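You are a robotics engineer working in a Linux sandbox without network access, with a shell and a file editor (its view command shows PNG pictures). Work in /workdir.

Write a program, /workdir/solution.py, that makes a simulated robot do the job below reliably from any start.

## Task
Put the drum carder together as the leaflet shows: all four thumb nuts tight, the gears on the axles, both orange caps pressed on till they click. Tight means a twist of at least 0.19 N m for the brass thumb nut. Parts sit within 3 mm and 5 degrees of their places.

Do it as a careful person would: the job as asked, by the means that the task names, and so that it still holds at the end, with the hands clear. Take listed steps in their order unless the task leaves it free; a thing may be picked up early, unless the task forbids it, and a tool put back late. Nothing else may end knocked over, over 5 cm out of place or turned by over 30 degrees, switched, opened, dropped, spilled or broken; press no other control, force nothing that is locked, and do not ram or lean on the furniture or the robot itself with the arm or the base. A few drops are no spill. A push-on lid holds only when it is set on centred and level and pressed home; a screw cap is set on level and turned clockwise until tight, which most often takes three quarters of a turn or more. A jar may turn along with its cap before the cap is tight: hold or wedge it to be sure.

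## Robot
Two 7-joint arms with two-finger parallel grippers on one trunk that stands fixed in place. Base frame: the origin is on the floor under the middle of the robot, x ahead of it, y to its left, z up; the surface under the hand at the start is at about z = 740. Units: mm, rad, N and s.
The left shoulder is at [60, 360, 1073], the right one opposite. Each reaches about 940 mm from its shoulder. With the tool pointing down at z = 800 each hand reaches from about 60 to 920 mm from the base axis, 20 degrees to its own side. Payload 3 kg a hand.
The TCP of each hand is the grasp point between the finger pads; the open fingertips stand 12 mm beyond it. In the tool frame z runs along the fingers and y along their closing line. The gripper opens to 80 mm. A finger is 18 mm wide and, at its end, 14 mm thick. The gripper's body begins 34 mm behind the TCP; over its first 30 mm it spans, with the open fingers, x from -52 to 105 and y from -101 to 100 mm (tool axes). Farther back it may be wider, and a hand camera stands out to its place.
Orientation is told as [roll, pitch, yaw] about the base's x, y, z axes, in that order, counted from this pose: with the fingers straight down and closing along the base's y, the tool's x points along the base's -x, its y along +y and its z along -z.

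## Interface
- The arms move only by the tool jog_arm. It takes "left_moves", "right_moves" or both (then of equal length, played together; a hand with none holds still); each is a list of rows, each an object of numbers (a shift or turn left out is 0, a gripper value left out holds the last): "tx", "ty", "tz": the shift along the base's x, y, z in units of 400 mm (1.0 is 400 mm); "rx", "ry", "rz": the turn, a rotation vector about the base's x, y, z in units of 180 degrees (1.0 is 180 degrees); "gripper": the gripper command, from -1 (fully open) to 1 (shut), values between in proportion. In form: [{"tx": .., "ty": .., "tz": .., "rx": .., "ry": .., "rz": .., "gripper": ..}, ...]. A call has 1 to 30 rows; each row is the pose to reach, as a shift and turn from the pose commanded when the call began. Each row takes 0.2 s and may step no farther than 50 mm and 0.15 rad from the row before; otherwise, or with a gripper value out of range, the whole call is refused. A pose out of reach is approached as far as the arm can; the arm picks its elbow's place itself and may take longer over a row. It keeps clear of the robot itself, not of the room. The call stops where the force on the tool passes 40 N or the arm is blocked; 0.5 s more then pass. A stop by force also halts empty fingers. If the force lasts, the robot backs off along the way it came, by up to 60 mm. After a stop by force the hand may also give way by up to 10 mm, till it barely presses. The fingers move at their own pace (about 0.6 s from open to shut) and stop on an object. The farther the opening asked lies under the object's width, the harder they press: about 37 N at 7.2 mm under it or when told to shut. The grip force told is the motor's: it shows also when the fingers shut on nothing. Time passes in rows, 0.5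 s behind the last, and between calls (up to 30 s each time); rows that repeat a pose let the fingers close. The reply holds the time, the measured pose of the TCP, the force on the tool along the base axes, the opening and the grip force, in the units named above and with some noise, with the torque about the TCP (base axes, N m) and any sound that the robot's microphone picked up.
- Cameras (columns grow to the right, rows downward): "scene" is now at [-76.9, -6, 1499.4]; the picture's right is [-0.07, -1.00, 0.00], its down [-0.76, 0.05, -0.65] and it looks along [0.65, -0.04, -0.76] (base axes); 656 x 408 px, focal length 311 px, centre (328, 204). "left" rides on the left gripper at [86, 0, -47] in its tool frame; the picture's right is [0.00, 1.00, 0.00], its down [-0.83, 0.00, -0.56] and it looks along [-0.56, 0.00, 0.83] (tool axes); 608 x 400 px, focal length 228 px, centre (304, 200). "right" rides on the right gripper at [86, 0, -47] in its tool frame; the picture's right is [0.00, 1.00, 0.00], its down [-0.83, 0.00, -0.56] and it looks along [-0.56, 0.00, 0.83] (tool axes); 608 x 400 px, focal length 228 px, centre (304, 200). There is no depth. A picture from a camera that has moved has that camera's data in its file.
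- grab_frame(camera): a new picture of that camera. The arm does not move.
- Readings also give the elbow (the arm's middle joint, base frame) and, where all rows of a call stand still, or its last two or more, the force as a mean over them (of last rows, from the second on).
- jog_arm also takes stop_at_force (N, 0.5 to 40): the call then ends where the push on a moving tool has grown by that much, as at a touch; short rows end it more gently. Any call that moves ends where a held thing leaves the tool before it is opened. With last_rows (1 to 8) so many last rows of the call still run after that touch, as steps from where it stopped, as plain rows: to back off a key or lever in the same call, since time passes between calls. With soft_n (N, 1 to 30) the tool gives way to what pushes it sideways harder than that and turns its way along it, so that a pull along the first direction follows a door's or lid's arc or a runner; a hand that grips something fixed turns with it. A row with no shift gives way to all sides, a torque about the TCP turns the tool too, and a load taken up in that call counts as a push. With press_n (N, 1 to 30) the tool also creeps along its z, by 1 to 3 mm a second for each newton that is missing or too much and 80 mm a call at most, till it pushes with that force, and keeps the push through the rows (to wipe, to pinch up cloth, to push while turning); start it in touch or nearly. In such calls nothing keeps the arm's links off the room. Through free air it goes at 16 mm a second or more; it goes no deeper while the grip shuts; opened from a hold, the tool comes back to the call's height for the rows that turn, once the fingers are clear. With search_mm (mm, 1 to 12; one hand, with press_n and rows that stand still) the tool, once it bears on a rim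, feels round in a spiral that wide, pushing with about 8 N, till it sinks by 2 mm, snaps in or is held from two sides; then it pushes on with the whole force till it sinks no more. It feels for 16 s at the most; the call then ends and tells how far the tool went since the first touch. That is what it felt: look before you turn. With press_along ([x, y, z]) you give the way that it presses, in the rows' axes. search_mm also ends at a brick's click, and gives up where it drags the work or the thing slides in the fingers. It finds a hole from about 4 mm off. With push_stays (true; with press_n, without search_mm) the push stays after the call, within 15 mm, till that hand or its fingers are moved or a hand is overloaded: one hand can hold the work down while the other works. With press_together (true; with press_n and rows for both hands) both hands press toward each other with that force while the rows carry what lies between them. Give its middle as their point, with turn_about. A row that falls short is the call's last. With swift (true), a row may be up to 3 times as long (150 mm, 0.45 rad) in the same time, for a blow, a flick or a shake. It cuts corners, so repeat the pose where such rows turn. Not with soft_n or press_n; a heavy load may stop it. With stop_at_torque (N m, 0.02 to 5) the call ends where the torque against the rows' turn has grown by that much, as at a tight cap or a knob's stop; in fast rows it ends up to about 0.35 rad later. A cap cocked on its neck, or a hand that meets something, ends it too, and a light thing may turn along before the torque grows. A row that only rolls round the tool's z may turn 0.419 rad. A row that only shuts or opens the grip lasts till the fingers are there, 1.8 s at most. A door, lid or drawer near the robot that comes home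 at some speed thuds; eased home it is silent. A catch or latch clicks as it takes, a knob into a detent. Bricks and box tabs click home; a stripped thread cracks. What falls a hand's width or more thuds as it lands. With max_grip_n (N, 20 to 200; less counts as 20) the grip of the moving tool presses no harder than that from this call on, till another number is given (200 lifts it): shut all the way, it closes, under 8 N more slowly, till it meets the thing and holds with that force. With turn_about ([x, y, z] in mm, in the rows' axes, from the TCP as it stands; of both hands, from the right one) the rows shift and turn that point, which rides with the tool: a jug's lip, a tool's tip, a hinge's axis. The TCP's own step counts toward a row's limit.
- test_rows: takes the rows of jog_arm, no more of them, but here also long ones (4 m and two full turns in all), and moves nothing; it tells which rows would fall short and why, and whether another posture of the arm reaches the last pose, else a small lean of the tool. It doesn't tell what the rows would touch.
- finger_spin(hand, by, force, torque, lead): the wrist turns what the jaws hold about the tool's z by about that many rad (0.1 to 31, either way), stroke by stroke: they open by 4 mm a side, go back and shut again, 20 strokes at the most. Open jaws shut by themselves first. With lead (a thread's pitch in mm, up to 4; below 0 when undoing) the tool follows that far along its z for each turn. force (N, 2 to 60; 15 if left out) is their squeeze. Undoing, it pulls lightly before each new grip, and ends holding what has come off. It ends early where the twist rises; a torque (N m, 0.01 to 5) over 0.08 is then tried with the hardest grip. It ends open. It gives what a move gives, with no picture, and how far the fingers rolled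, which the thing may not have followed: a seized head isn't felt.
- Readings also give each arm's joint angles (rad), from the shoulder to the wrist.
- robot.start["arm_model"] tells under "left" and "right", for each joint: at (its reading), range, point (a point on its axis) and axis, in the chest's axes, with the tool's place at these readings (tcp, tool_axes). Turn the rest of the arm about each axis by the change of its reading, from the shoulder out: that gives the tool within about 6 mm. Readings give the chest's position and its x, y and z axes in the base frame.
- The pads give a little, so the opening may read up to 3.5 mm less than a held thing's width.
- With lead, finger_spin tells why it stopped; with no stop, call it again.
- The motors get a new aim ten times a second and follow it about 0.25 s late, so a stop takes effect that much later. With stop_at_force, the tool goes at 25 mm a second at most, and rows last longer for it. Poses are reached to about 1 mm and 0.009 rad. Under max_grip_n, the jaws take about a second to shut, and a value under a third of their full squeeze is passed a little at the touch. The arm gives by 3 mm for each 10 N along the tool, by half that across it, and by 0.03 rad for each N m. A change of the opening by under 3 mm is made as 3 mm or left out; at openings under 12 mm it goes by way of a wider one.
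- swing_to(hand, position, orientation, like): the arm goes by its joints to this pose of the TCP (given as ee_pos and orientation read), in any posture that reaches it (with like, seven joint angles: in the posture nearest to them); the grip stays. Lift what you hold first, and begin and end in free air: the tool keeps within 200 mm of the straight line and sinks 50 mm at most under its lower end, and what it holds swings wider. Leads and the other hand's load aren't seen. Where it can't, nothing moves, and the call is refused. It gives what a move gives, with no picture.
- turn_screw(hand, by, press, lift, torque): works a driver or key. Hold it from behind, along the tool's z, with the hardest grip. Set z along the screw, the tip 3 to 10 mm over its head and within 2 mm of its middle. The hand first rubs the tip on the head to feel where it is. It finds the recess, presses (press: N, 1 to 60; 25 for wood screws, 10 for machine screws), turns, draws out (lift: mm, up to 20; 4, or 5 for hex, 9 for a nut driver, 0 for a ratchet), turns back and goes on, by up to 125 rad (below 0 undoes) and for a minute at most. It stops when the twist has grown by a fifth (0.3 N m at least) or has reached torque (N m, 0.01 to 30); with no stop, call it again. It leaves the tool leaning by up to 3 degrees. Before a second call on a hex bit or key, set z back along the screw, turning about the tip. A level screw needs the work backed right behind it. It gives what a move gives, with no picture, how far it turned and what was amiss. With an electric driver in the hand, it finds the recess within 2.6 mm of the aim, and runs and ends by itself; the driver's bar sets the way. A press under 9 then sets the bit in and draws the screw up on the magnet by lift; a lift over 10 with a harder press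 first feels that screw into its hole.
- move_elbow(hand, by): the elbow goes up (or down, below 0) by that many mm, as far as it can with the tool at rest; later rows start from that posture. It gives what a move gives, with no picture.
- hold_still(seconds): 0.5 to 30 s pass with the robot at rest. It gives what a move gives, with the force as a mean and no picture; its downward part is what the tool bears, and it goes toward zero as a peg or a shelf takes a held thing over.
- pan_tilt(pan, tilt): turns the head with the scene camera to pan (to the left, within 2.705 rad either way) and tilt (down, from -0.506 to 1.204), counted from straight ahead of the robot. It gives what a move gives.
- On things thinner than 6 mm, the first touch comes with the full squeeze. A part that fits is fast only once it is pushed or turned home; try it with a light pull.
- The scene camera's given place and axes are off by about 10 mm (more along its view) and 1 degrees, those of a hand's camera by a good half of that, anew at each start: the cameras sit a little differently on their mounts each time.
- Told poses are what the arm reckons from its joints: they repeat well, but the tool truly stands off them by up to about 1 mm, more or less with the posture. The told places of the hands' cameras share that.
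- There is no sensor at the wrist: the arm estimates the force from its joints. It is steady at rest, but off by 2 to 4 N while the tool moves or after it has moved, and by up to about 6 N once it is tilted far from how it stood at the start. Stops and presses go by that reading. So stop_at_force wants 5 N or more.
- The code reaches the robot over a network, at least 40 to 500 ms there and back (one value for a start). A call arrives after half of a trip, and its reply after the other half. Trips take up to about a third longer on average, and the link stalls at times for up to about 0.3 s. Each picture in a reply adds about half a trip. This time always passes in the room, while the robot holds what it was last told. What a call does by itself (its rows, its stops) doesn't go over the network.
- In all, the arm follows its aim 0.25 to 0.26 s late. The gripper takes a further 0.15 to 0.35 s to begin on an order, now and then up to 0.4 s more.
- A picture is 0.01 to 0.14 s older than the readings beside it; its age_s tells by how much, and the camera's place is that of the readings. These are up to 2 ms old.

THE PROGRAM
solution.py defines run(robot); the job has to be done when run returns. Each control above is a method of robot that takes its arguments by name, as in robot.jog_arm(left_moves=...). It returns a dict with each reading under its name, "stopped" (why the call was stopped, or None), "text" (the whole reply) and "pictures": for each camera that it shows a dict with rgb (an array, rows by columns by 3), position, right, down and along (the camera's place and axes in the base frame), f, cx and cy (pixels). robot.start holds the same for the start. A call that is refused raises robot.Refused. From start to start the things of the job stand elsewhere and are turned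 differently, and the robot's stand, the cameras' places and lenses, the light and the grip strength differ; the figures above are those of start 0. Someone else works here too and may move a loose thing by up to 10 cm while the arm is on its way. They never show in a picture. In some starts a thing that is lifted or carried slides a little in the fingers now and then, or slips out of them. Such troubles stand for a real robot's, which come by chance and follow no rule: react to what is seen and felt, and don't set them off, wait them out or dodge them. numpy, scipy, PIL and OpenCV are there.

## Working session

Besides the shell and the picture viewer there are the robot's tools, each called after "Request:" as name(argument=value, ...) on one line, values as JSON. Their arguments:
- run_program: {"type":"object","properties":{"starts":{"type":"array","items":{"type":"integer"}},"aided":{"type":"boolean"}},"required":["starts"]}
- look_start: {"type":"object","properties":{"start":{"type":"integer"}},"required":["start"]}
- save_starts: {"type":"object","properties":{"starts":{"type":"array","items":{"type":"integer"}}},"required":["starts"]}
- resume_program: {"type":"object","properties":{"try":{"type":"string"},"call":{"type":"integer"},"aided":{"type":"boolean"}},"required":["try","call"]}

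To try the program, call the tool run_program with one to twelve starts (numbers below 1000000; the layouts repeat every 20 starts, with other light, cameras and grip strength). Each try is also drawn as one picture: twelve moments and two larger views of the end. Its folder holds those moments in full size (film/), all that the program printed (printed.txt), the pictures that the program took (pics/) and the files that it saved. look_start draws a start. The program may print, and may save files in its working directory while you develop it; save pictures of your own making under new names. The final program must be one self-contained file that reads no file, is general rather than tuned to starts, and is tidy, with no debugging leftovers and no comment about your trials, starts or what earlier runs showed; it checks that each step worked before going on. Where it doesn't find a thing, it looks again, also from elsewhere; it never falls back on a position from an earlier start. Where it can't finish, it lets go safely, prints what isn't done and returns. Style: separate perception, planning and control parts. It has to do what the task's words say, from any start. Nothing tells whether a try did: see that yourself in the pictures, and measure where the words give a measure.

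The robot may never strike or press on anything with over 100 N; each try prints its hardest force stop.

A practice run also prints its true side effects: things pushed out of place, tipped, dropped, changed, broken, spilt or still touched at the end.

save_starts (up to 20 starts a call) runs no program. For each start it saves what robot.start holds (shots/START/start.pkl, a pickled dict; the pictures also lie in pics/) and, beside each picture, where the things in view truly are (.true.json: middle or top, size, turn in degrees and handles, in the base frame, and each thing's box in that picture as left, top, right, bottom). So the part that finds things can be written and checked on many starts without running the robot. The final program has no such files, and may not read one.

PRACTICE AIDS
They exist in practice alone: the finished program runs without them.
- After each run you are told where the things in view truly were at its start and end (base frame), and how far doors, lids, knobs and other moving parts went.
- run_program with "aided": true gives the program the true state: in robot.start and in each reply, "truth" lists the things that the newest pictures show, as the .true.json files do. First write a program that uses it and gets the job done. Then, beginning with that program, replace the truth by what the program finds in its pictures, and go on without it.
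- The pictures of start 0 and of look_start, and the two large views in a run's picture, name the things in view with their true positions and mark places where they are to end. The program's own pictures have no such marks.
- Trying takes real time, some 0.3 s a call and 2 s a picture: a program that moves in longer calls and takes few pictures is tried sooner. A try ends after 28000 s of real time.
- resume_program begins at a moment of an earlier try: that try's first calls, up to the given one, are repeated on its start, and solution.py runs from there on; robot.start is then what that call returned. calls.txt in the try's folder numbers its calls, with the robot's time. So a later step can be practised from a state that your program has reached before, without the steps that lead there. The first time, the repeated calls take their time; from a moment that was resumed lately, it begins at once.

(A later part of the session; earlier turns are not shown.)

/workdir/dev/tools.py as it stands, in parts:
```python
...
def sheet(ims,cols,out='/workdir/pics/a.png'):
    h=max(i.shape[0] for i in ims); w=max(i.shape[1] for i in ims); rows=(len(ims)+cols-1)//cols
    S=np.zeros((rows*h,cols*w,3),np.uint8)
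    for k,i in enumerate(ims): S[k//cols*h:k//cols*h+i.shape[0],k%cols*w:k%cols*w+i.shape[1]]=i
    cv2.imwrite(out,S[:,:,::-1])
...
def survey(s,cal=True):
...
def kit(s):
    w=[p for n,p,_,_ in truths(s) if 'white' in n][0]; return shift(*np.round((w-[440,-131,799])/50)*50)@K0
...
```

```bash
cd /workdir; cat dev/src/d_calibration.py dev/src/f_reach.py dev/src/h_control.py; cat dev/m_survey.txt; cat dev/mk2.sh; cat dev/tools.py
```

```text
# =====================================================================================
# Perception: how a hand's camera sits, from the fingers and from points that pictures share
# =====================================================================================

def features(view):
    def make():
        grey = cv2.GaussianBlur(cv2.cvtColor(view.rgb, cv2.COLOR_RGB2GRAY).astype(np.float32), (0, 0), 0.4)
        grey = np.clip(150 * (grey / np.median(grey)) ** 0.7, 0, 255).astype(np.uint8)
        detector = cv2.SIFT_create(contrastThreshold=0.02, enable_precise_upscale=True)
        keys, descriptors = detector.detectAndCompute(grey, (~view.own_hand).astype(np.uint8))
        return np.array([key.pt for key in keys]), descriptors
    return view.remembered("features", make)


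def shared_points(a, b):
    (pixels_a, looks_a), (pixels_b, looks_b) = features(a), features(b)
    if min(len(pixels_a), len(pixels_b)) < 2:
        return np.zeros((0, 2)), np.zeros((0, 2))
    matches = [m for m, second in cv2.BFMatcher().knnMatch(looks_a, looks_b, k=2) if m.distance < 0.72 * second.distance]
    return pixels_a[[m.queryIdx for m in matches]], pixels_b[[m.trainIdx for m in matches]]


def ray_gaps(error, pairs):
    """For each pair of pictures, by how many pixels the rays to the shared points miss each other."""
    gaps = []
    for a, b, pixels_a, pixels_b in pairs:
        baseline = unit(b.frame(error)[:3, 3] - a.frame(error)[:3, 3])
        rays_b = b.rays(pixels_b, error)
        normal_a, normal_b = np.cross(baseline, a.rays(pixels_a, error)), np.cross(baseline, rays_b)
        gaps.append(a.f * (normal_a * rays_b).sum(1) / np.sqrt((normal_a ** 2 + normal_b ** 2).sum(1) + 1e-9))
    return gaps


def pads_seen(views):
    """Where the point between the pads lies in the camera's axes, or None if they aren't made out.

    The mean of the pictures keeps the fingers and blurs all else."""
    mean = copy.copy(views[0])
    mean.rgb = np.mean([view.rgb for view in views], 0).astype(np.uint8)
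    mean.told, mean.tool, mean.cache = CAMERA_MOUNT, None, {}
    fit = fit_edges(pad_outline(mean.width), np.eye(4), [mean], slack=(4, 4, 4, 0.1, 0.1, 0.1), reaches=(8, 4, 2, 2))
    return apply(inverse(mean.frame()), fit.pose[:3, 3]) if fit.score > 0.7 else None


def calibrate(camera, views):
    """Sets the camera's error from pictures with one finger opening. Returns whether that worked."""
    pairs = [(a, b, *shared_points(a, b)) for a, b in itertools.combinations(views, 2) if gap(a.told, b.told)[0] > 30]
    pairs = [pair for pair in pairs if len(pair[2]) >= 5]
    usual, tcp = np.array([6, 6, 6, 0.015, 0.015, 0.015]), inverse(CAMERA_MOUNT)[:3, 3]
    pads, agreeing = None, []

    def misfit(error):
        off = [] if pads is None else [20 * (apply(inverse(slipped(error)), tcp) - pads)]
        return np.concatenate(ray_gaps(error, agreeing) + off + [0.3 * error / usual])

    for limit in (12, 4, 2, 1.5):
        agreeing = [(a, b, pixels_a[np.abs(off) < limit], pixels_b[np.abs(off) < limit])
                    for (a, b, pixels_a, pixels_b), off in zip(pairs, ray_gaps(camera.error, pairs))]
        pads = pads_seen(views) if limit < 4 else None
        camera.error = least_squares(misfit, camera.error, loss="soft_l1", f_scale=0.3, x_scale=usual).x
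    return pads is not None and sum(len(pair[2]) for pair in agreeing) >= 60


# =====================================================================================
# Planning: what an arm can reach, and how it gets there
# =====================================================================================

TOOL_DOWN = np.diag([-1.0, 1.0, -1.0])


def downward(position, yaw=0.0, pitch=0.0):
    """A tool pose with the fingers down. A pitch above zero raises the camera's side."""
    return pose(position) @ turn(EZ, yaw) @ turn(EY, pitch) @ pose(rotation=TOOL_DOWN)


def lean_and_yaw(T):
    """A tool's orientation as a turn about the upright and a lean (rotation vector) after it."""
    upright = aligned(T, EZ, -EZ)
    return twist_between(upright, T)[3:], heading(-upright[:3, 0])


class Reach:
    """An arm's posture for a tool pose, reckoned from its links with the elbow up."""
    SLACK = 32.0

    def __init__(self, model, chest):
        points, axes = apply(chest, model["point"]), np.array(model["axis"]) @ chest[:3, :3].T
        tool = chest @ pose(model["tcp"], nearest_rotation(np.array(model["tool_axes"]).T))
        self.shoulder, elbow, wrist = points[0], points[3], points[4]
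        self.upper, self.fore = np.linalg.norm(elbow - self.shoulder), np.linalg.norm(wrist - elbow)
        x, y, z = apply(inverse(tool), wrist)
        self.aside, self.behind = np.hypot(x, y), -z
        self.crook = np.radians(min(angle(axes[4], wrist - elbow), angle(-axes[4], wrist - elbow)))
        self.sense = np.sign(axes[6] @ tool[:3, 2])
        self.roll_zero = model["at"][6] + self.sense * np.arctan2(y, x)
        self.roll_range = np.array(model["range"][6])
        self.longest = self.upper + self.fore - self.SLACK

    def posture(self, poses):
        """The span from shoulder to wrist, the wrist's bend and the last joint's angle."""
        poses = np.asarray(poses)
        axis = poses[..., :3, 2]
        heel = poses[..., :3, 3] - self.behind * axis
        forearm = unit(heel - self.shoulder)
        for _ in range(4):
            inward = -unit(forearm - axis * (forearm * axis).sum(-1, keepdims=True))
            line = heel + self.aside * inward - self.shoulder
            span, along = np.linalg.norm(line, axis=-1), unit(line)
            above = unit(EZ - along * along[..., 2:])
            slope = self.crook + np.arccos(np.clip(
                (span ** 2 + self.fore ** 2 - self.upper ** 2) / (2 * span * self.fore), -1, 1))
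            forearm = along * np.cos(slope)[..., None] - above * np.sin(slope)[..., None]
        roll = self.roll_zero - self.sense * np.arctan2(
            (inward * poses[..., :3, 1]).sum(-1), (inward * poses[..., :3, 0]).sum(-1))
        middle = self.roll_range.mean()
        bend = np.arccos(np.clip((forearm * axis).sum(-1), -1, 1))
        return span, bend, middle + np.radians(wrap(np.degrees(roll - middle)))

    def strain(self, poses):
        """Zero for easy poses, growing toward the arm's limits, and infinite beyond them."""
        span, bend, roll = self.posture(poses)
        spare = np.ptp(self.roll_range) / 2 - np.abs(roll - self.roll_range.mean())
        room = np.stack([(self.longest - span) / 50, (span - 250) / 60, (bend - 0.25) / 0.35,
                         (2.6 - bend) / 0.6, (spare - 0.15) / 0.5])
        return np.where(room.min(0) < 0, np.inf, (np.clip(1 - room, 0, 1) ** 2).sum(0))

    def drawn_in(self, T):
        """The pose, moved level toward the shoulder as far as the arm needs."""
        inward = unit((self.shoulder - T[:3, 3]) * [1, 1, 0])
        for _ in range(40):
            if self.posture(T)[0] < self.longest - 3:
                break
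            T = moved(T, 4 * inward)
        return T

    def sweep(self, start, end):
        """Poses along the straight way, turning in the sense that the last joint allows."""
        (lean0, yaw0), (lean1, yaw1) = lean_and_yaw(start), lean_and_yaw(end)
        bearings = [heading(T[:3, 3] - self.shoulder) for T in (start, end)]
        rolled = np.degrees(self.posture(end)[2] - self.posture(start)[2])
        expected = wrap(bearings[1] - bearings[0]) - self.sense * rolled
        turned = expected + wrap(yaw1 - yaw0 - expected)
        count = int(max(1, gap(start, end)[0] / 30, abs(turned) / 12, np.linalg.norm(lean1 - lean0) / 0.2) + 0.99)
        return [twisted(downward(start[:3, 3] + t * (end[:3, 3] - start[:3, 3]), yaw0 + t * turned),
                        np.r_[0, 0, 0, lean0 + t * (lean1 - lean0)])
                for t in np.arange(1, count + 1) / count]


# =====================================================================================
# Control: one arm with its gripper and camera
# =====================================================================================

class Link:
    """The robot and its latest readings."""

    def __init__(self, robot):
        self.robot, self.state = robot, robot.start

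    def act(self, control, **arguments):
        self.state = getattr(self.robot, control)(**arguments)
        return self.state["stopped"]


def as_rows(origin, poses, width=None):
    rows = []
    for T in poses:
        twist = twist_between(origin, T) / np.r_[400, 400, 400, np.pi, np.pi, np.pi]
        rows.append(dict(zip(("tx", "ty", "tz", "rx", "ry", "rz"), map(float, twist))))
        if width is not None:
            rows[-1]["gripper"] = float(np.clip(1 - width / 40, -1, 1))
    return rows


def paced(start, poses, step):
    """The way from start through the poses, cut into equal rows of at most step mm."""
    poses = [start] + list(poses)
    twists = [twist_between(a, b) for a, b in zip(poses, poses[1:])]
    lengths = [max(np.linalg.norm(t[:3]) / step, np.linalg.norm(t[3:]) / 0.14, 1e-6) for t in twists]
    marks = np.r_[0, np.cumsum(lengths)]
    rows = []
    for mark in np.linspace(0, marks[-1], int(np.ceil(marks[-1])) + 1)[1:]:
        k = min(np.searchsorted(marks, mark) - 1, len(twists) - 1)
        rows.append(twisted(poses[k], twists[k] * (mark - marks[k]) / lengths[k]))
    return rows


class Arm:
    ROWS_PER_CALL = 22

    def __init__(self, link, side):
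        self.link, self.side, self.camera = link, side, Camera()
        chest = pose(link.state["chest position"], nearest_rotation(np.array(link.state["chest axes"]).T))
        self.reach = Reach(link.state["arm_model"][side], chest)
        self.aim = self.tool

    def reading(self, name):
        return self.link.state[f"{self.side}_{name}"]

    @property
    def tool(self):
        return pose(self.reading("ee_pos"), Rotation.from_euler("xyz", self.reading("orientation")).as_matrix() @ TOOL_DOWN)

    @property
    def width(self):
        return self.reading("width")

    def move(self, *poses, step=45.0, rest=1, width=None, **options):
        """Go through the poses. Returns why the arm stopped on the way, or None."""
        rows = paced(self.aim, poses, step)
        while rows:
            part, rows = rows[:self.ROWS_PER_CALL], rows[self.ROWS_PER_CALL:]
            moves = as_rows(self.aim, part + part[-1:] * (0 if rows else rest), width)
            stopped = self.link.act("jog_arm", **{f"{self.side}_moves": moves}, **options)
            astray = stopped or "press_n" in options or gap(part[-1], self.tool)[0] > 8
            self.aim = self.tool if astray else part[-1]
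            if stopped:
                return stopped
        return None

    def look(self):
        picture = self.link.robot.grab_frame(camera=self.side)["pictures"][self.side]
        return View(picture, self.camera, self.tool, self.width)
SURVEY=[(380,380,-10,20),(520,300,-60,15),(600,160,-130,10),(500,60,-175,0),(470,-60,-90,10),(380,60,-15,0),(480,120,50,20),(470,220,-20,35)]
def run(robot):
    import time
    link=Link(robot); A={s:Arm(link,s) for s in ('left','right')}
    sg=dict(left=1,right=-1)
    def go(a,T):
        st=a.move(*a.reach.sweep(a.aim,T)); print(a.side,link.state['time'],np.round(gap(T,a.tool),2),np.round(a.reach.posture(T),2),a.reading('joint angles'),st)
    park=lambda s: downward((380,sg[s]*560,1050))
    go(A['left'],park('left'))
    for s in ('right','left'):
        for x,y,yaw,p in SURVEY:
            go(A[s],downward((x,sg[s]*y,990),sg[s]*yaw,p)); A[s].look()
        if s=='right': go(A[s],park(s))
    print(time.time())
cat /workdir/dev/src/*.py - > /workdir/solution.py
import glob,json,pickle,os,sys
SRC=sorted(glob.glob('/workdir/dev/src/*.py'))
exec(compile(''.join(open(f).read() for f in SRC),'all','exec'),globals())
np.set_printoptions(precision=2,suppress=True,linewidth=170)
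CAM0=pose((86,0,-47),nearest_rotation(np.array([[0,1,0],[-.8271,0,-.562],[-.562,0,.8271]]).T))
def old_views(run,herun='runs/005_start0'):
    he=pickle.load(open(herun+'/he.pkl','rb')); cams={}
    for c in ('left','right'): cams[c]=Camera(); cams[c].error=he[c,6]
    V={}
    for f in sorted(glob.glob(run+'/pics/*.png')):
        n,c=os.path.basename(f)[:-4].split('_')
        if c=='scene' or n=='000': continue
        d=json.load(open(f[:-4]+'.json')); d['rgb']=cv2.imread(f)[:,:,::-1].copy()
        v=View(d,cams[c]); v.tool=v.told@inverse(CAM0); v.name=f'{n}{c[0]}'; V[int(n)]=v
    return V
def overlay(v,items,sc=3,pad=14,others=(),crop=True,size=None,flip=True):
    pts=[]
    for shape,T in items:
        rows=shape.edges(apply(inverse(T),v.eye)); P=apply(T,rows[:,:3]); k=v.shows(P+0.6*rows[:,6:9]@T[:3,:3].T,list(others)+[i for i in items if i[1] is not T]); pts.append(v.project(P[k])[0])
    a=np.vstack(pts) if pts else np.zeros((0,2))
    lo,hi=(np.maximum(a.min(0)-pad,0).astype(int),np.minimum(a.max(0)+pad,v.size).astype(int)) if crop and len(a) else (np.zeros(2,int),v.size)
    im=v.rgb[lo[1]:hi[1],lo[0]:hi[0]]
    if size: sc=min(size[0]/im.shape[1],size[1]/im.shape[0])
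    im=cv2.resize(im,None,fx=sc,fy=sc,interpolation=cv2.INTER_CUBIC); im=(255*(im/255.)**0.8).astype(np.uint8)
    for k,p in enumerate(pts):
        for q in (p-lo+.5)*sc-.5: cv2.circle(im,tuple(np.round(q*8).astype(int)),int(8*min(1.2,0.4*sc)),[(0,255,255),(255,0,255),(255,255,0),(0,255,0)][k%4],-1,cv2.LINE_AA,3)
    if flip: im=im[::-1,::-1].copy()
    cv2.putText(im,str(getattr(v,'name','')),(3,12),0,.45,(255,255,0),1)
    return im
def sheet(ims,cols,out='/workdir/pics/a.png'):
    h=max(i.shape[0] for i in ims); w=max(i.shape[1] for i in ims); rows=(len(ims)+cols-1)//cols
    S=np.zeros((rows*h,cols*w,3),np.uint8)
    for k,i in enumerate(ims): S[k//cols*h:k//cols*h+i.shape[0],k%cols*w:k%cols*w+i.shape[1]]=i
    cv2.imwrite(out,S[:,:,::-1])
def show(T):
    return f"{np.round(T[:3,3],2)} zyx {np.round(Rotation.from_matrix(T[:3,:3]).as_euler('ZYX',degrees=True),2)}"
def fit_dims(make,D,items,others=()):
    """items: list of (T, views). Gauss-Newton over poses and dimensions."""
    D=dict(D); keys=list(D); Ts=[T for T,_ in items]
    for it,reach in enumerate((4,3,2,2,2,2)):
        sh=make(D); J=[];r=[];w=[]
        for n,(_,views) in enumerate(items):
            T=Ts[n]=fit_edges(sh,Ts[n],views,others,reaches=(reach,)).pose
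            for v in views:
                s=EdgeSearch(v,sh,T,others,reach)
                if not len(s.local): continue
                away,wt,ch=s.misfit(T,max(.7,reach*.35)); eye=apply(inverse(T),v.eye); Jd=np.zeros((len(away),len(keys)))
                from scipy.spatial import cKDTree
                for k,key in enumerate(keys):
                    e=make({**D,key:D[key]+0.01}).edges(eye)[:,:3]; d,i=cKDTree(e).query(s.local); dl=np.where((d<0.03)[:,None],e[i]-s.local,0)/0.01
                    Jd[:,k]=((dl@T[:3,:3].T)*ch[:,:3]).sum(1)
                Jp=np.zeros((len(away),6*len(items))); Jp[:,6*n:6*n+6]=ch
                J.append(np.hstack([Jd,Jp])); r.append(away); w.append(wt)
        J=np.vstack(J);r=np.concatenate(r);w=np.concatenate(w)
        H=(J*w[:,None]).T@J+np.diag(np.r_[np.ones(len(keys))*.5,np.tile([.01,.01,.01,100,100,100],len(items))]); x=np.linalg.solve(H,(J*w[:,None]).T@r)
        for k,key in enumerate(keys): D[key]+=x[k]
        Ts=[twisted(T,x[len(keys)+6*n:][:6]) for n,T in enumerate(Ts)]
    sd=np.sqrt(np.diag(np.linalg.inv(H)))
    print('  '.join(f'{k}={D[k]:.2f}({sd[i]:.2f})' for i,k in enumerate(keys)),'score %.2f'%(w.mean()/.8))
    return D,Ts
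K0=pose((640,-160,0))@turn(EZ,-108)
def exp_views(run):
    V=[]
    for f in sorted(glob.glob(run+'/v*.pkl')):
        d=pickle.load(open(f,'rb')); c=Camera(); c.error=d['err']; v=View(d['p'],c,d['tool'],d['width']); v.name=f"{len(V)}{d['hand'][0]}"; V.append(v)
    return V
def survey(s,cal=True):
    run=glob.glob(f'/workdir/runs/022_start{s}')[0]; cams={c:Camera() for c in ('left','right')}; V=[]
    for f in sorted(glob.glob(run+'/pics/*.png')):
        n,c=os.path.basename(f)[:-4].split('_')
        if c=='scene' or n=='000': continue
        d=json.load(open(f[:-4]+'.json')); d['rgb']=cv2.imread(f)[:,:,::-1].copy()
        v=View(d,cams[c]); v.tool=v.told@inverse(CAM0); v.name=f'{s}:{len(V)}{c[0]}'; v.side=c; V.append(v)
    if cal:
        p=run+'/he2.pkl'
        if not os.path.exists(p):
            for c in cams: calibrate(cams[c],[v for v in V if v.side==c])
            pickle.dump({c:cams[c].error for c in cams},open(p,'wb'))
        for c,e in pickle.load(open(p,'rb')).items(): cams[c].error=e
    return V
import re
def truths(s):
    blk=open('/workdir/truths.txt').read().split('== ')[1+s%20].splitlines()[1:]; out=[]
    for l in blk:
        m=re.match(r'\s*(.*?) \[(.*?)\] \[(.*?)\] (\S+) (\S+)',l)
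        if m: out.append((m[1],np.array(eval(m[2])),float(m[4]),float(m[5])))
    return out
def kit(s):
    w=[p for n,p,_,_ in truths(s) if 'white' in n][0]; return shift(*np.round((w-[440,-131,799])/50)*50)@K0
STARTS=[102,104,105,106,108,109,110,113,116,117]
def tw(A,B):
    t=twist_between(A,B); return np.r_[t[:3],np.degrees(t[3:])]
def kk(u,v,z,yaw=0): return shift(u,v,z)@turn(EZ,yaw)
SH=dict(base=base_shape(),wall0=wall_shape(),wall1=wall_shape(),rail0=rail_shape(),rail1=rail_shape(),guard=guard_shape(),brush=brush_shape(),
  large=drum_shape(40.1,'red'),small=drum_shape(14.1,'blue'),white=gear_shape(44.8,'white'),black=gear_shape(23.6,'black',crank=True),cap0=cap_shape(),cap1=cap_shape())
PK=dict(base=kk(-17.3,0,767.5),wall0=kk(-303.4,-8,781,90),wall1=kk(-257.4,-8,781,90),rail0=kk(-212.3,-8,761,90),rail1=kk(-172.2,-8,761,90),guard=kk(-222,-199,759),brush=kk(-154.2,-199,759),
  large=kk(194.7,36,797),small=kk(224.3,-148.2,777),white=kk(34.3,-198.5,799.3),black=kk(134.1,-198.8,799.2),cap0=kk(-250.8,-124.8,755.3),cap1=kk(-200.9,-125,755.3))
```

```bash
cd /workdir; cat dev/exp_ctl.py; cat dev/last.sh; ls runs; ls shots/0 shots/0/pics; cat shots/0/pics/*scene*.true.json | head -c 3000
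```

```text
import pickle, os, time
np.set_printoptions(precision=2,suppress=True,linewidth=170)
TOOL_DOWN = np.diag([-1.0, 1.0, -1.0])
CAM0=pose((86,0,-47),nearest_rotation(np.array([[0,1,0],[-.8271,0,-.562],[-.562,0,.8271]]).T))
K0=pose((640,-160,0))@turn(EZ,-108)
def show(T): return f"{np.round(T[:3,3],2)} zyx {np.round(Rotation.from_matrix(T[:3,:3]).as_euler('ZYX',degrees=True),2)}"
def tw(A,B):
    t=twist_between(A,B); return np.r_[t[:3],np.degrees(t[3:])]
def down(p,yaw,pitch=0): return pose(p)@turn(EZ,yaw)@turn(EY,pitch)@pose(rotation=TOOL_DOWN)
class Rig:
    def __init__(s,robot):
        s.r=robot; s.last=robot.start; s.cmd={h:s.tool(h) for h in ('left','right')}; s.cams={h:Camera() for h in s.cmd}; s.views=[]; s.held={}
        s.cams['right'].error=np.array([1.7184,1.1249,5.3036,-.0033,.0100,.0001]); s.cams['left'].error=np.array([2.1546,.2045,-6.7932,-.0102,-.0026,.0041])
    def tool(s,h): return pose(s.last[h+'_ee_pos'],Rotation.from_euler('xyz',s.last[h+'_orientation']).as_matrix()@TOOL_DOWN)
    def force(s,h): return np.array(s.last[h+'_force'])
    def rows(s,h,path,step,rstep):
        out=[];cur=s.cmd[h]
        for T in path:
            t=twist_between(cur,T); n=int(max(1,np.ceil(np.linalg.norm(t[:3])/step),np.ceil(np.linalg.norm(t[3:])/rstep)))
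            out+=[twisted(cur,t*(i+1)/n) for i in range(n)]; cur=T
        return out
    def go(s,h,*path,step=40,rstep=.14,width=None,say=False,rest=1,**kw):
        P=s.rows(h,path,step,rstep); P+=[P[-1]]*rest
        for i in range(0,len(P),30):
            rows=[]
            for T in P[i:i+30]:
                t=twist_between(s.cmd[h],T); row=dict(zip(('tx','ty','tz','rx','ry','rz'),map(float,np.r_[t[:3]/400,t[3:]/np.pi])))
                if width is not None: row['gripper']=1-width/40
                rows.append(row)
            s.last=s.r.jog_arm(**{h+'_moves':rows},**kw); s.cmd[h]=T
            if s.last['stopped'] or 'press_n' in kw or 'soft_n' in kw or gap(T,s.tool(h))[0]>8: s.cmd[h]=s.tool(h)
            if s.last['stopped']: break
        if say: s.tell(h,path[-1])
        return s.last['stopped']
    def tell(s,h,T=None):
        r=s.last; print(f"t={r['time']} {h} err",tw(T,s.tool(h)) if T is not None else show(s.tool(h)),'F',r[h+'_force'],'M',r[h+'_torque'],'w',r[h+'_width'],r[h+'_grasp_force'],r['stopped'] or '',{k:v for k,v in r.items() if not any(x in k for x in ('_ee_pos','orientation','_force','_torque','_width','joint','elbow','chest','head','text','time','pictures','stopped','truth','mean force'))})
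    def settle(s,h,T,n=3,say=True):
        for _ in range(n):
            e=twist_between(s.tool(h),T)
            if say: print('   settle',tw(T,s.tool(h)))
            if np.linalg.norm(e[:3])<.2 and np.linalg.norm(e[3:])<.002: break
            s.go(h,twisted(s.cmd[h],e))
        if say: print('   settled',tw(T,s.tool(h)))
    def grip(s,h,w,**kw):
        s.go(h,s.cmd[h],width=w,**kw); s.tell(h)
    def look(s,h):
        p=s.r.grab_frame(camera=h)['pictures'][h]; v=View(p,s.cams[h],s.tool(h),s.last[h+'_width']); v.name=f'{len(s.views)}{h[0]}'; s.views.append(v); v.carried=[(SH[s.held[h][0]],v.tool@s.held[h][1])] if s.held.get(h) else []
        pickle.dump(dict(p=p,tool=v.tool,width=v.width,err=v.camera.error,hand=h),open(f'v{len(s.views)-1:03d}.pkl','wb'))
        return v

def kk(u,v,z,yaw=0): return K0@shift(u,v,z)@turn(EZ,yaw)
FLAT=(5,5,.25,.1,.1,3)
wall=wall_shape
SH=dict(base=base_shape(),wall0=wall_shape(),wall1=wall_shape(),rail0=rail_shape(),rail1=rail_shape(),guard=guard_shape(),brush=brush_shape(),chute=chute_shape(),
  large=drum_shape(40.1,'red'),small=drum_shape(14.1,'blue'),white=gear_shape(44.8,'white'),black=gear_shape(23.6,'black',crank=True),cap0=cap_shape(dict(r=8.3,h=8)),cap1=cap_shape(dict(r=8.3,h=8)),
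  nut0=nut_shape(),nut1=nut_shape(),nut2=nut_shape(),nut3=nut_shape())
P0=dict(base=kk(-17.8,-0.2,766.5),wall0=kk(-303.4,-8,781,90),wall1=kk(-257.4,-8,781,90),rail0=kk(-212.3,-8,761,90),rail1=kk(-172.2,-8,761,90),guard=kk(-222,-199,759),brush=kk(-154.2,-199,759),
  chute=kk(-298,-198.4,747),large=kk(194.7,36,796.5),small=kk(224.3,-148.2,777),white=kk(34.3,-198.5,799.3),black=kk(134.1,-198.8,799.2),cap0=kk(-250.8,-124.8,755.7),cap1=kk(-200.9,-125,755.7),
  nut0=shift(494,-218,754),nut1=shift(419,170,747),nut2=shift(422,87,748),nut3=shift(396,17,748))
def top(x,y,z,yaw=0,pitch=0): return down((x,y,z),yaw,pitch)
PARK=dict(left=down((420,450,1050),0),right=down((420,-450,1050),0))
SHOULDER=dict(left=np.array([60,360,1073.]),right=np.array([60,-360,1073.]))
def stretch(h,T):
    q=apply(inverse(T),SHOULDER[h]); return np.hypot(np.hypot(q[0],q[1])-88,q[2]+210.4)
def pull(h,T):
    while stretch(h,T)>680: T=moved(T,unit((SHOULDER[h]-T[:3,3])*[1,1,0])*3)
    return T
class Job(Rig):
    def __init__(s,robot):
        Rig.__init__(s,robot); s.P=dict(P0); s.seat={}
        f='/workdir/dev/state_%.1f.pkl'%s.last['time']
        if s.last['time']>0: s.__dict__.update(pickle.load(open(f,'rb')))
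    def save(s,tag):
        pickle.dump({k:getattr(s,k) for k in ('cmd','P','seat','held')},open('/workdir/dev/state_%.1f.pkl'%s.last['time'],'wb')); print('== saved',tag,'at',s.last['time'])
    def others(s,*ex): return [(SH[k],s.P[k]) for k in s.P if k not in ex and k not in [v[0] for v in s.held.values() if v]]
    def setbase(s,B):
        s.P['base']=B
        for k,S in s.seat.items(): s.P[k]=B@S
    def clear(s,T,w,*ex):
        hs=hand_shape(w); back=inverse(T); out=[]
        for k in s.P:
            if k not in ex: out.append((round(float(hs.distance(apply(back@s.P[k],SH[k].points)).min()),1),k))
        out.append((round(float(apply(T,hs.points)[:,2].min()-747),1),'board'))
        return sorted(out)[:3]
    def high(s,h,T,z=960,**kw):
        c=s.cmd[h]; z=max(z,T[2,3]); path=[]
        if c[2,3]<z: path.append(pull(h,moved(c,[0,0,z-c[2,3]])))
        a=heading(-c[:3,0]); b=heading(-T[:3,0]); lo=-215 if h=='left' else -120
        a=(a-lo)%360+lo; b=(b-lo)%360+lo
        U=pull(h,moved(T,[0,0,z-T[2,3]]))
        if abs(a-b)>150:
            A=path[-1] if path else c; path.append(down((A[:3,3]+U[:3,3])/2,(a+b)/2))
        s.go(h,*path,U,T,**kw)
        if gap(s.tool(h),T)[0]>5: print('short once'); s.go(h,T,**kw)
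        if gap(s.tool(h),T)[0]>5: print('SHORT',s.last[h+'_joint angles'],s.last['text'][-600:]); raise SystemExit
    def refit(s,h,k,poses,slack=FLAT):
        V=[]
        for T in poses: s.go(h,pull(h,T)); V.append(s.look(h))
        f=fit_edges(SH[k],s.P[k],V,s.others(k),slack=slack,axes=s.P[k][:3,:3]); print('  fit',k,tw(s.P[k],f.pose),round(f.score,2),f.count,f.spread)
        s.P[k]=f.pose
        if k=='base': s.setbase(f.pose)
        elif k in s.seat: s.seat[k]=inverse(s.P['base'])@f.pose; print('  seat',k,show(s.seat[k]))
    def inhand(s,h,slack=(2,.05,2,.05,2,.05)):
        k,H=s.held[h]; v=s.look(h); f=fit_edges(SH[k],v.tool@H,[v],slack=slack,axes=v.tool[:3,:3]); N=inverse(v.tool)@f.pose
        print('  inhand',k,tw(H,N),round(f.score,2),f.count,f.spread); return N
    def pick(s,h,k,G,w,slack=FLAT,lift=150,hs=(2,.05,2,.05,2,.05),side=0):
        T=s.P[k]@G@shift(0,side,0); print('PICK',k,h,s.clear(T,w,k),round(stretch(h,T)))
        s.high(h,moved(T,[0,0,80]),width=w)
        s.refit(h,k,[moved(T,[-45,0,80]),moved(T,[-10,45 if h=='left' else -45,80]),moved(T,[0,0,45])],slack)
        T=s.P[k]@G@shift(0,side,0); s.go(h,moved(T,[0,0,15]),step=15); s.go(h,T,step=5,stop_at_force=10); print('  at',tw(T,s.tool(h))); s.grip(h,0)
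        H=inverse(s.tool(h))@s.P[k]; t=twist_between(inverse(G),H); N=twisted(inverse(G),t*[1,0,1,0,1,0]); print('  grasp err',tw(inverse(G),H)); assert s.last[h+'_width']>5
        s.held[h]=(k,N); s.go(h,moved(T,[0,0,30]),step=8); s.go(h,moved(T,[0,0,lift])); s.tell(h)
        s.inhand(h,hs)
    def where(s,h): return inverse(s.P['base'])@s.tool(h)@s.held[h][1]
    def arrive(s,h,at,z0,z1):
        """at(z): tool pose; walks in while cancelling lateral error"""
        s.go(h,at(z0),step=15)
        for z in np.linspace(z0,z1,3)[1:]:
            T=at(z); W=T@s.held[h][1]
            now=s.tool(h); N=pose(W[:3,3],now[:3,:3]@s.held[h][1][:3,:3])@inverse(s.held[h][1])
            s.go(h,pose(N[:3,3],s.cmd[h][:3,:3]),step=2,rest=0)
        print('  arrived',show(s.where(h)))
    def rep(s,h,tag): print('  ',tag,show(s.where(h)),s.force(h),s.last[h+'_torque'],round(s.last['time'],1),str(s.last['stopped'])[20:110])
    def put(s,h,k,S,entry,w,way=EZ,short=0,hover=115,look='base',force=6,press=10,lookat=None):
        H=s.held[h][1]; at=lambda z: s.P['base']@moved(S,way*z)@inverse(H)
        print('PUT',k,s.clear(at(short),w,k),s.clear(at(hover),w,k),round(stretch(h,at(0))))
        T=at(hover); s.high(h,T)
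        s.refit(h,look,[moved(T,[-45,0,25]),moved(T,[-10,45 if h=='left' else -45,25]),T],slack=FLAT if look=='base' else (2,2,1,1,.01,1))
        if look!='base': S=pose((s.seat[look]@shift(0,S[1,3],0))[:3,3],S[:3,:3])
        s.inhand(h); s.arrive(h,at,entry+8,entry+2)
        depth=lambda:(s.where(h)[:3,3]-S[:3,3])@way
        for n in range(4):
            st=s.go(h,moved(s.cmd[h],s.P['base'][:3,:3]@way*((short or -3)-depth())),step=3,stop_at_force=force); s.rep(h,'descend')
            if depth()<short+3.5: break
            s.go(h,s.cmd[h],rest=2,press_n=press,search_mm=3,press_along=list(-s.P['base'][:3,:3]@way)); s.rep(h,'search')
            if depth()<short+3.5: break
        else: raise SystemExit
        return S
    def let(s,h,k,S,w,back=None):
        s.grip(h,w); s.held[h]=None; s.seat[k]=S; s.setbase(s.P['base'])
        c=s.cmd[h]; s.go(h,moved(c,[0,0,30] if back is None else back),step=10); s.go(h,moved(s.cmd[h],[0,0,30]))
        T=moved(s.cmd[h],[0,0,max(0,900-s.cmd[h][2,3])]); s.refit(h,k,[T,moved(T,[-45,0,20])],slack=(1,1,1,1,1,1)); s.seat[k]=S; s.setbase(s.P['base']); s.save(k)
    def park(s,h): s.high(h,PARK[h],z=1000,width=80)
cut -c1-${W:-210} $(ls -d /workdir/runs/*/ | tail -1)printed.txt
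002_start1
003_start0
004_start16
005_start0
006_start0
007_start0
008_start0
009_start0
010_start0
011_start0
012_start0
013_start0
014_start0
015_start0
016_start0
017_start0
018_start0
019_start0
020_start0
021_start0
022_start102
022_start104
022_start105
022_start106
022_start108
022_start109
022_start110
022_start113
022_start116
022_start117
shots/0:
pics
start.pkl

shots/0/pics:
000_left.json
000_left.png
000_left.true.json
000_right.json
000_right.png
000_right.true.json
000_scene.json
000_scene.png
000_scene.true.json
{"time_s": 0.0, "things": [{"name": "carder side wall", "centre": [727.0, 132.0, 781.0], "size": [176.0, 14.0, 62.0], "yaw": -18.0, "tilt": 0, "foot_top_z": [750.0, 811.0], "box": [266, 140, 291, 187]}, {"name": "green bearing rail", "centre": [698.0, 46.0, 761.0], "size": [176.0, 14.0, 14.0], "yaw": -18.0, "tilt": 0, "foot_top_z": [754.0, 768.0], "box": [294, 154, 315, 192]}, {"name": "carder side wall", "centre": [712.0, 88.0, 781.0], "size": [176.0, 14.0, 62.0], "yaw": -18.0, "tilt": 0, "foot_top_z": [750.0, 811.0], "box": [280, 142, 303, 190]}, {"name": "green bearing rail", "centre": [686.0, 8.0, 761.0], "size": [176.0, 14.0, 14.0], "yaw": -18.0, "tilt": 0, "foot_top_z": [754.0, 768.0], "box": [306, 156, 325, 195]}, {"name": "carder feed chute", "centre": [541.0, 177.0, 769.0], "size": [58.0, 50.0, 44.0], "yaw": -108.0, "tilt": 0, "foot_top_z": [747.0, 791.0], "box": [247, 195, 273, 217]}, {"name": "large carding drum", "centre": [589.0, -349.0, 797.0], "size": [93.0, 93.0, 133.0], "yaw": -108.0, "tilt": 90, "foot_top_z": [746.0, 848.0], "box": [415, 165, 446, 202]}, {"name": "small carding drum", "centre": [405.0, -320.0, 777.0], "size": [41.0, 41.0, 133.0], "yaw": -108.0, "tilt": 90, "foot_top_z": [754.0, 800.0], "box": [426, 219, 443, 259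]}, {"name": "packer brush bar", "centre": [500.0, 52.0, 759.0], "size": [21.0, 88.0, 10.0], "yaw": -108.0, "tilt": 0, "foot_top_z": [754.0, 764.0], "box": [296, 207, 310, 232]}, {"name": "red drum guard", "centre": [516.0, 104.0, 759.0], "size": [35.0, 88.0, 10.0], "yaw": -108.0, "tilt": 0, "foot_top_z": [754.0, 764.0], "box": [274, 202, 293, 227]}, {"name": "large white gear", "centre": [440.0, -131.0, 799.0], "size": [90.0, 90.0, 36.0], "yaw": -108.0, "tilt": 90, "foot_top_z": [752.0, 846.0], "box": [349, 213, 384, 237]}, {"name": "black crank gear", "centre": [395.0, -222.0, 787.0], "size": [44.0, 68.0, 66.0], "yaw": -108.0, "tilt": 90, "foot_top_z": [752.0, 822.0], "box": [393, 226, 412, 257]}, {"name": "brass thumb nut", "centre": [396.0, 17.0, 748.0], "size": [26.0, 26.0, 14.0], "yaw": -128.0, "tilt": 11, "foot_top_z": [738.0, 758.0], "box": [309, 245, 319, 255]}, {"name": "brass thumb nut", "centre": [422.0, 87.0, 748.0], "size": [26.0, 26.0, 14.0], "yaw": -174.0, "tilt": 13, "foot_top_z": [738.0, 759.0], "box": [285, 238, 294, 247]}, {"name": "brass thumb nut", "centre": [419.0, 170.0, 747.0], "size": [26.0, 26.0, 14.0], "yaw": 180.0, "tilt": 0, "foot_top_z": [740.0, 754.0], "box": [255, 240, 265, 249]}, {"name": "brass thumb nut", "centre": [494.0, -218.0, 754.0], "size": [26.0, 26.0, 14.0], "yaw": -161.0, "tilt": 0, "foot_top_z": [747.0, 761.0], "box": [387, 214, 396, 223]}, {"name": "orange axle cap", "centre": [599.0, 118.0, 755.0], "size": [18.0, 18.0, 17.0], "yaw": -108.0, "tilt": 90, "foot_top_z": [744.0, 767.0], "box": [279, 192, 285, 199]}]}
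```

View /workdir/start0/pics/000_scene.png

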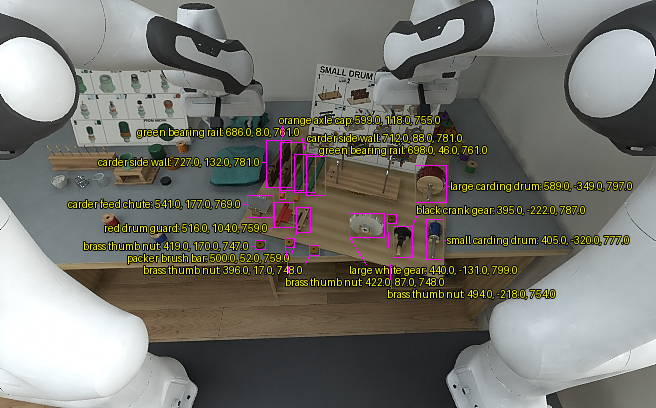

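```bash
cd /workdir; cat > /tmp/t.py <<'E'
exec(open('dev/tools.py').read())
V=survey(102)
ims=[cv2.putText(v.rgb[::-1,::-1].copy(),v.name,(3,14),0,.5,(255,255,0),1) for v in V]
sheet(ims[:6],2,'pics/a.png'); sheet(ims[8:14],2,'pics/b.png')
print(kit(102))
E
python /tmp/t.py
```

```text
[[  -0.31    0.95    0.    590.  ]
 [  -0.95   -0.31    0.   -110.  ]
 [   0.      0.      1.      0.  ]
 [   0.      0.      0.      1.  ]]
```

View /workdir/pics/a.png

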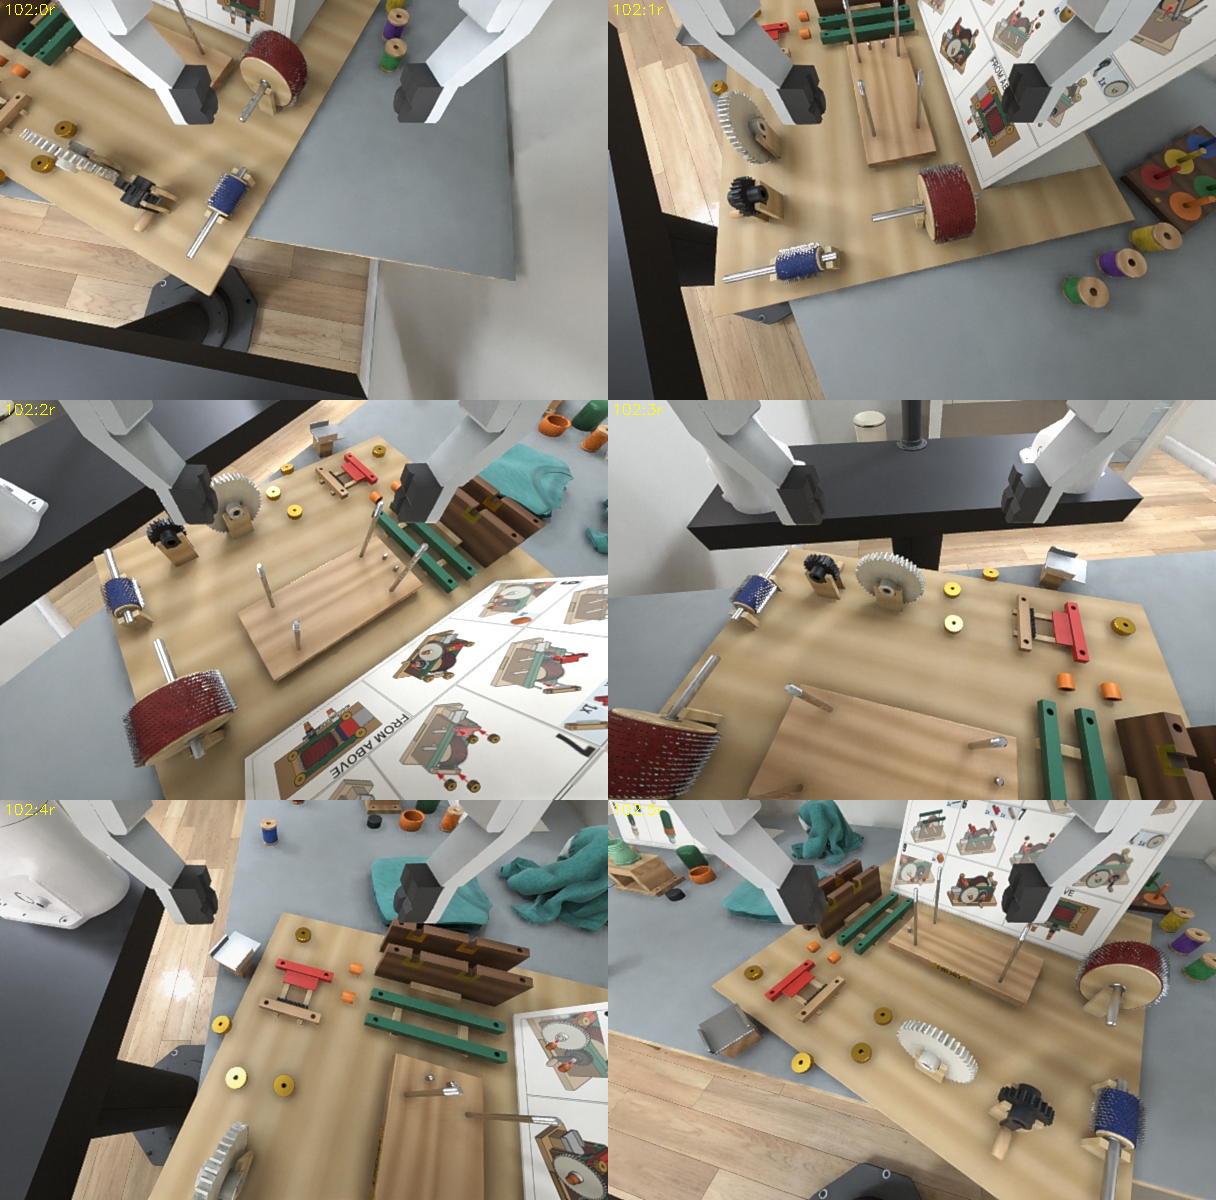

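View /workdir/pics/b.png

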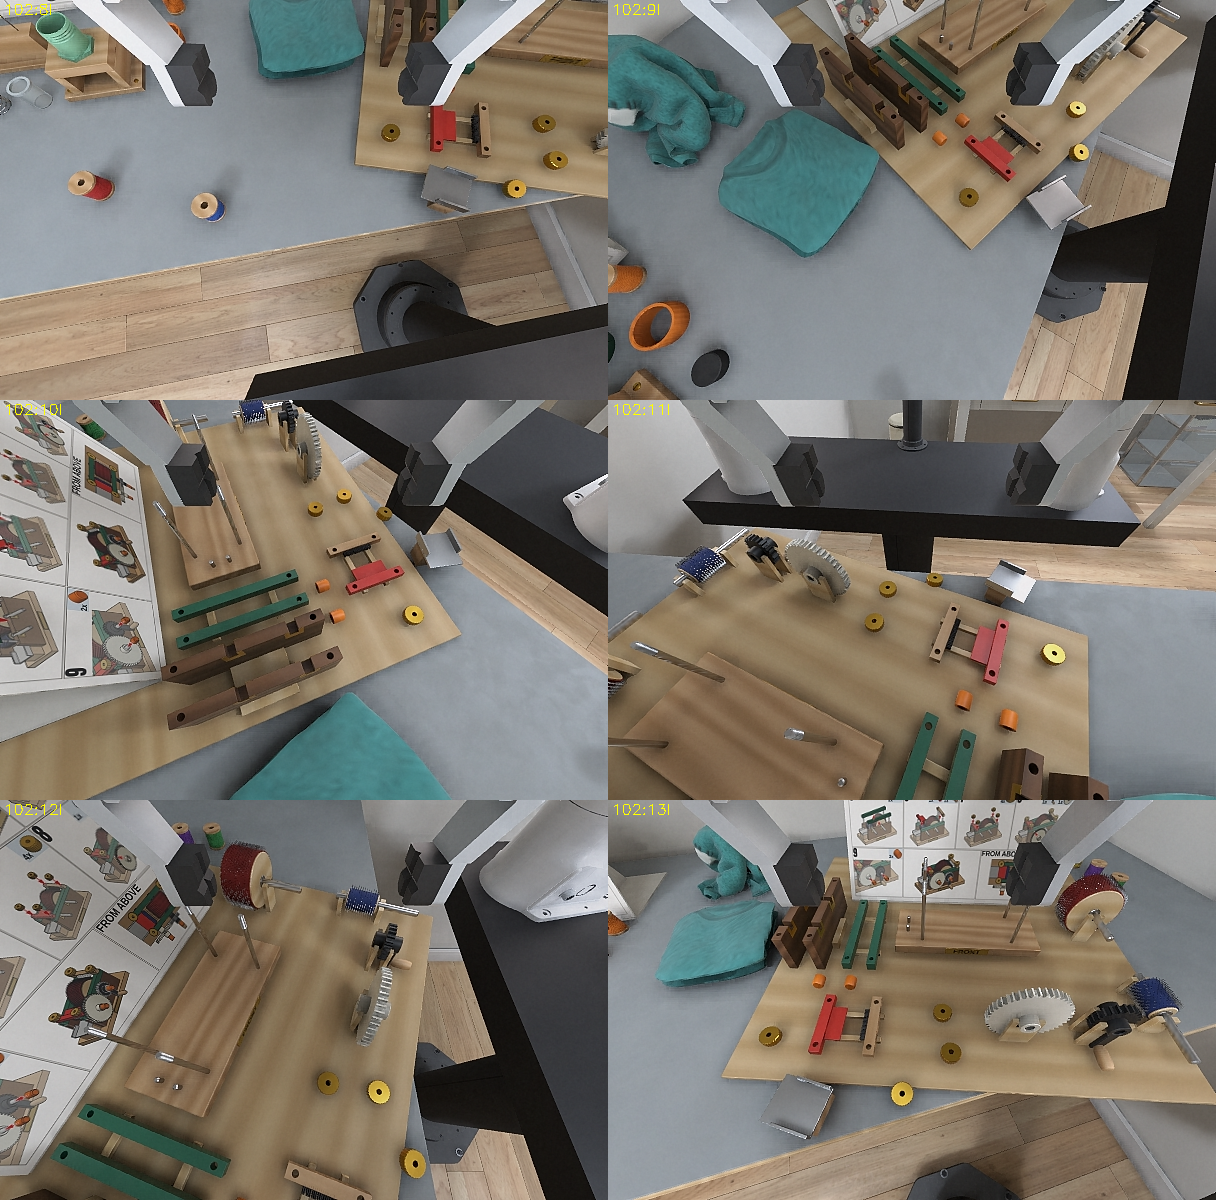

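```bash
cd /workdir; cat dev/m1.txt; cat dev/mk.sh; cat runs/021_start0/printed.txt | cut -c1-200 | tail -30; tail -3 runs/020_start0/calls.txt | cut -c1-200
```

```text
def run(robot):
    g=Job(robot)
    g.park('right'); h='left'
    k='black'; S=shift(18,-59,56.5); G=turn(EY,12)@top(0,-2,5,-90,30)
    g.pick(h,k,G,60,slack=(3,3,1.5,.3,3,1)); S=g.put(h,k,S@turn(EY,-12),49,56,way=-EY,hover=58,look='large'); g.let(h,k,S,56,back=g.cmd[h][:3,2]*-40)
    g.park(h); h='right'
    k='white'; S=shift(-51,-59,56.5); g.pick(h,k,top(4,0,37,180),30,slack=(3,3,1.5,.3,.01,1)); S=g.put(h,k,S,49,20,way=-EY,hover=60,look='small'); g.let(h,k,S,20)
    g.park(h); h='left'
    k='cap1'; S=shift(-51,-85.5,56.5); g.pick(h,k,top(0,-4,7.5,-90,25),34,slack=(3,3,.3,.1,.01,3))
    H=g.held[h][1]; at=lambda z: g.P['base']@moved(S,-EY*z)@inverse(H)
    T=at(30); g.high(h,T); g.refit(h,'small',[moved(T,[-45,0,25]),moved(T,[-10,45,25]),T],slack=(2,2,1,1,.01,1))
    S=shift(*(g.seat['small']@shift(0,-85.5,0))[:3,3]); g.inhand(h); g.arrive(h,at,22,16); g.save('cap hover')
    g.go(h,at(-2),step=2,stop_at_force=6); g.rep(h,'touch')
    for i in range(8):
        g.go(h,moved(g.cmd[h],g.P['base'][:3,1]*2)); g.rep(h,'push'); print(g.last['text'][g.last['text'].index('head pan')+32:])
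    g.look(h); g.grip(h,34); g.look(h)
cat /workdir/dev/src/[a-c]_*.py /workdir/dev/exp_ctl.py - > /workdir/solution.py
PICK black left [(10.0, 'white'), (33.4, 'board'), (123.5, 'large')] 558
  fit black [-0.74 -0.29 -1.86 -2.13  1.03 -0.06] 0.79 348 [0.09 0.09 0.29 0.17 0.4  0.23]
  at [-0.62 -0.42 -0.18  0.28  0.19 -0.19]
t=698.2 left err [ 406.2 -226.9  802.2] zyx [ -23.81  -28.93 -168.71] F [-1.1, 0.5, -0.3] M [0.03, -0.14, 0.03] w 41.5 37.6  {}
  grasp err [ 0.28 -0.43  0.14 -0.1   0.24 -0.25]
t=701.5 left err [ 406.  -227.1  952.1] zyx [ -23.93  -29.22 -168.71] F [-1.0, -0.7, -0.4] M [0.13, -0.26, 0.08] w 41.5 37.0  {}
  inhand black [-1.85  0.03  1.03 -0.   -1.22  0.01] 0.63 78 [0.36 0.05 0.24 0.05 0.28 0.05]
PUT black [(6.6, 'wall0'), (8.9, 'rail1'), (13.2, 'brush')] [(5.8, 'white'), (27.2, 'small'), (28.0, 'large')] 561
  fit large [-1.41 -0.13  1.38  0.2   0.61  0.01] 0.72 178 [0.1  0.13 0.22 0.32 0.01 0.1 ]
  seat large [18.57 -1.29 57.89] zyx [ 0.02  0.   -0.64]
  inhand black [ 2.73  0.01 -1.85 -0.   -2.77  0.  ] 0.47 71 [0.44 0.05 0.25 0.05 0.31 0.05]
  arrived [  19.17 -112.36   57.66] zyx [ -0.29 -11.93   0.09]
   descend [  19.14 -111.     57.55] zyx [ -0.23 -11.83   0.09] [ 0.1  0.  -1.3] [0.14, -0.22, 0.01] 715.4 ft hand): the force on the tool changed by as much as was asked; the commanded pose now li
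   search [ 21.15 -97.62  49.37] zyx [ -0.96 -11.78  -0.96] [-1.4  0.6 -1.7] [-0.02, -0.16, -0.02] 730.5 ft hand): it sank and bears again, or is held from two sides; the commanded pose is now th
   descend [ 21.09 -97.75  49.17] zyx [ -1.07 -11.78  -0.96] [-0.9 -1.5 -2.3] [0.06, -0.13, -0.01] 731.6 ft hand): the force on the tool changed by as much as was asked; the commanded pose now li
   search [ 27.05 -91.22  49.84] zyx [ -0.71 -13.09  -1.19] [-1.7  0.9 -2.3] [0.11, -0.2, 0.03] 746.0 ft hand): it sank and bears again, or is held from two sides; the commanded pose is now th
   descend [ 27.81 -90.96  49.94] zyx [ -0.73 -13.09  -1.08] [-1.8  0.9 -2.2] [0.11, -0.32, -0.03] 747.3 ft hand): the force on the tool changed by as much as was asked; the commanded pose now li
   search [ 33.98 -82.24  50.2 ] zyx [ -0.67 -14.09  -1.24] [-2.6  1.9 -1.2] [-0.07, -0.26, -0.04] 764.2 ft hand): it sank and bears again, or is held from two sides; the commanded pose is now th
   descend [ 33.88 -81.96  50.1 ] zyx [ -0.73 -14.09  -1.24] [-1.1  1.  -1.9] [0.08, -0.32, 0.03] 765.5 ft hand): the force on the tool changed by as much as was asked; the commanded pose now li
   search [ 37.42 -75.67  50.87] zyx [ -0.59 -14.4   -1.53] [-2.9  1.6 -1.8] [-0.06, -0.35, 0.05] 775.6 ft hand): it sank and bears again, or is held from two sides; the commanded pose is now th
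355 703.9 s grab_frame
356 706.9 s jog_arm
357 708.0 s jog_arm
```

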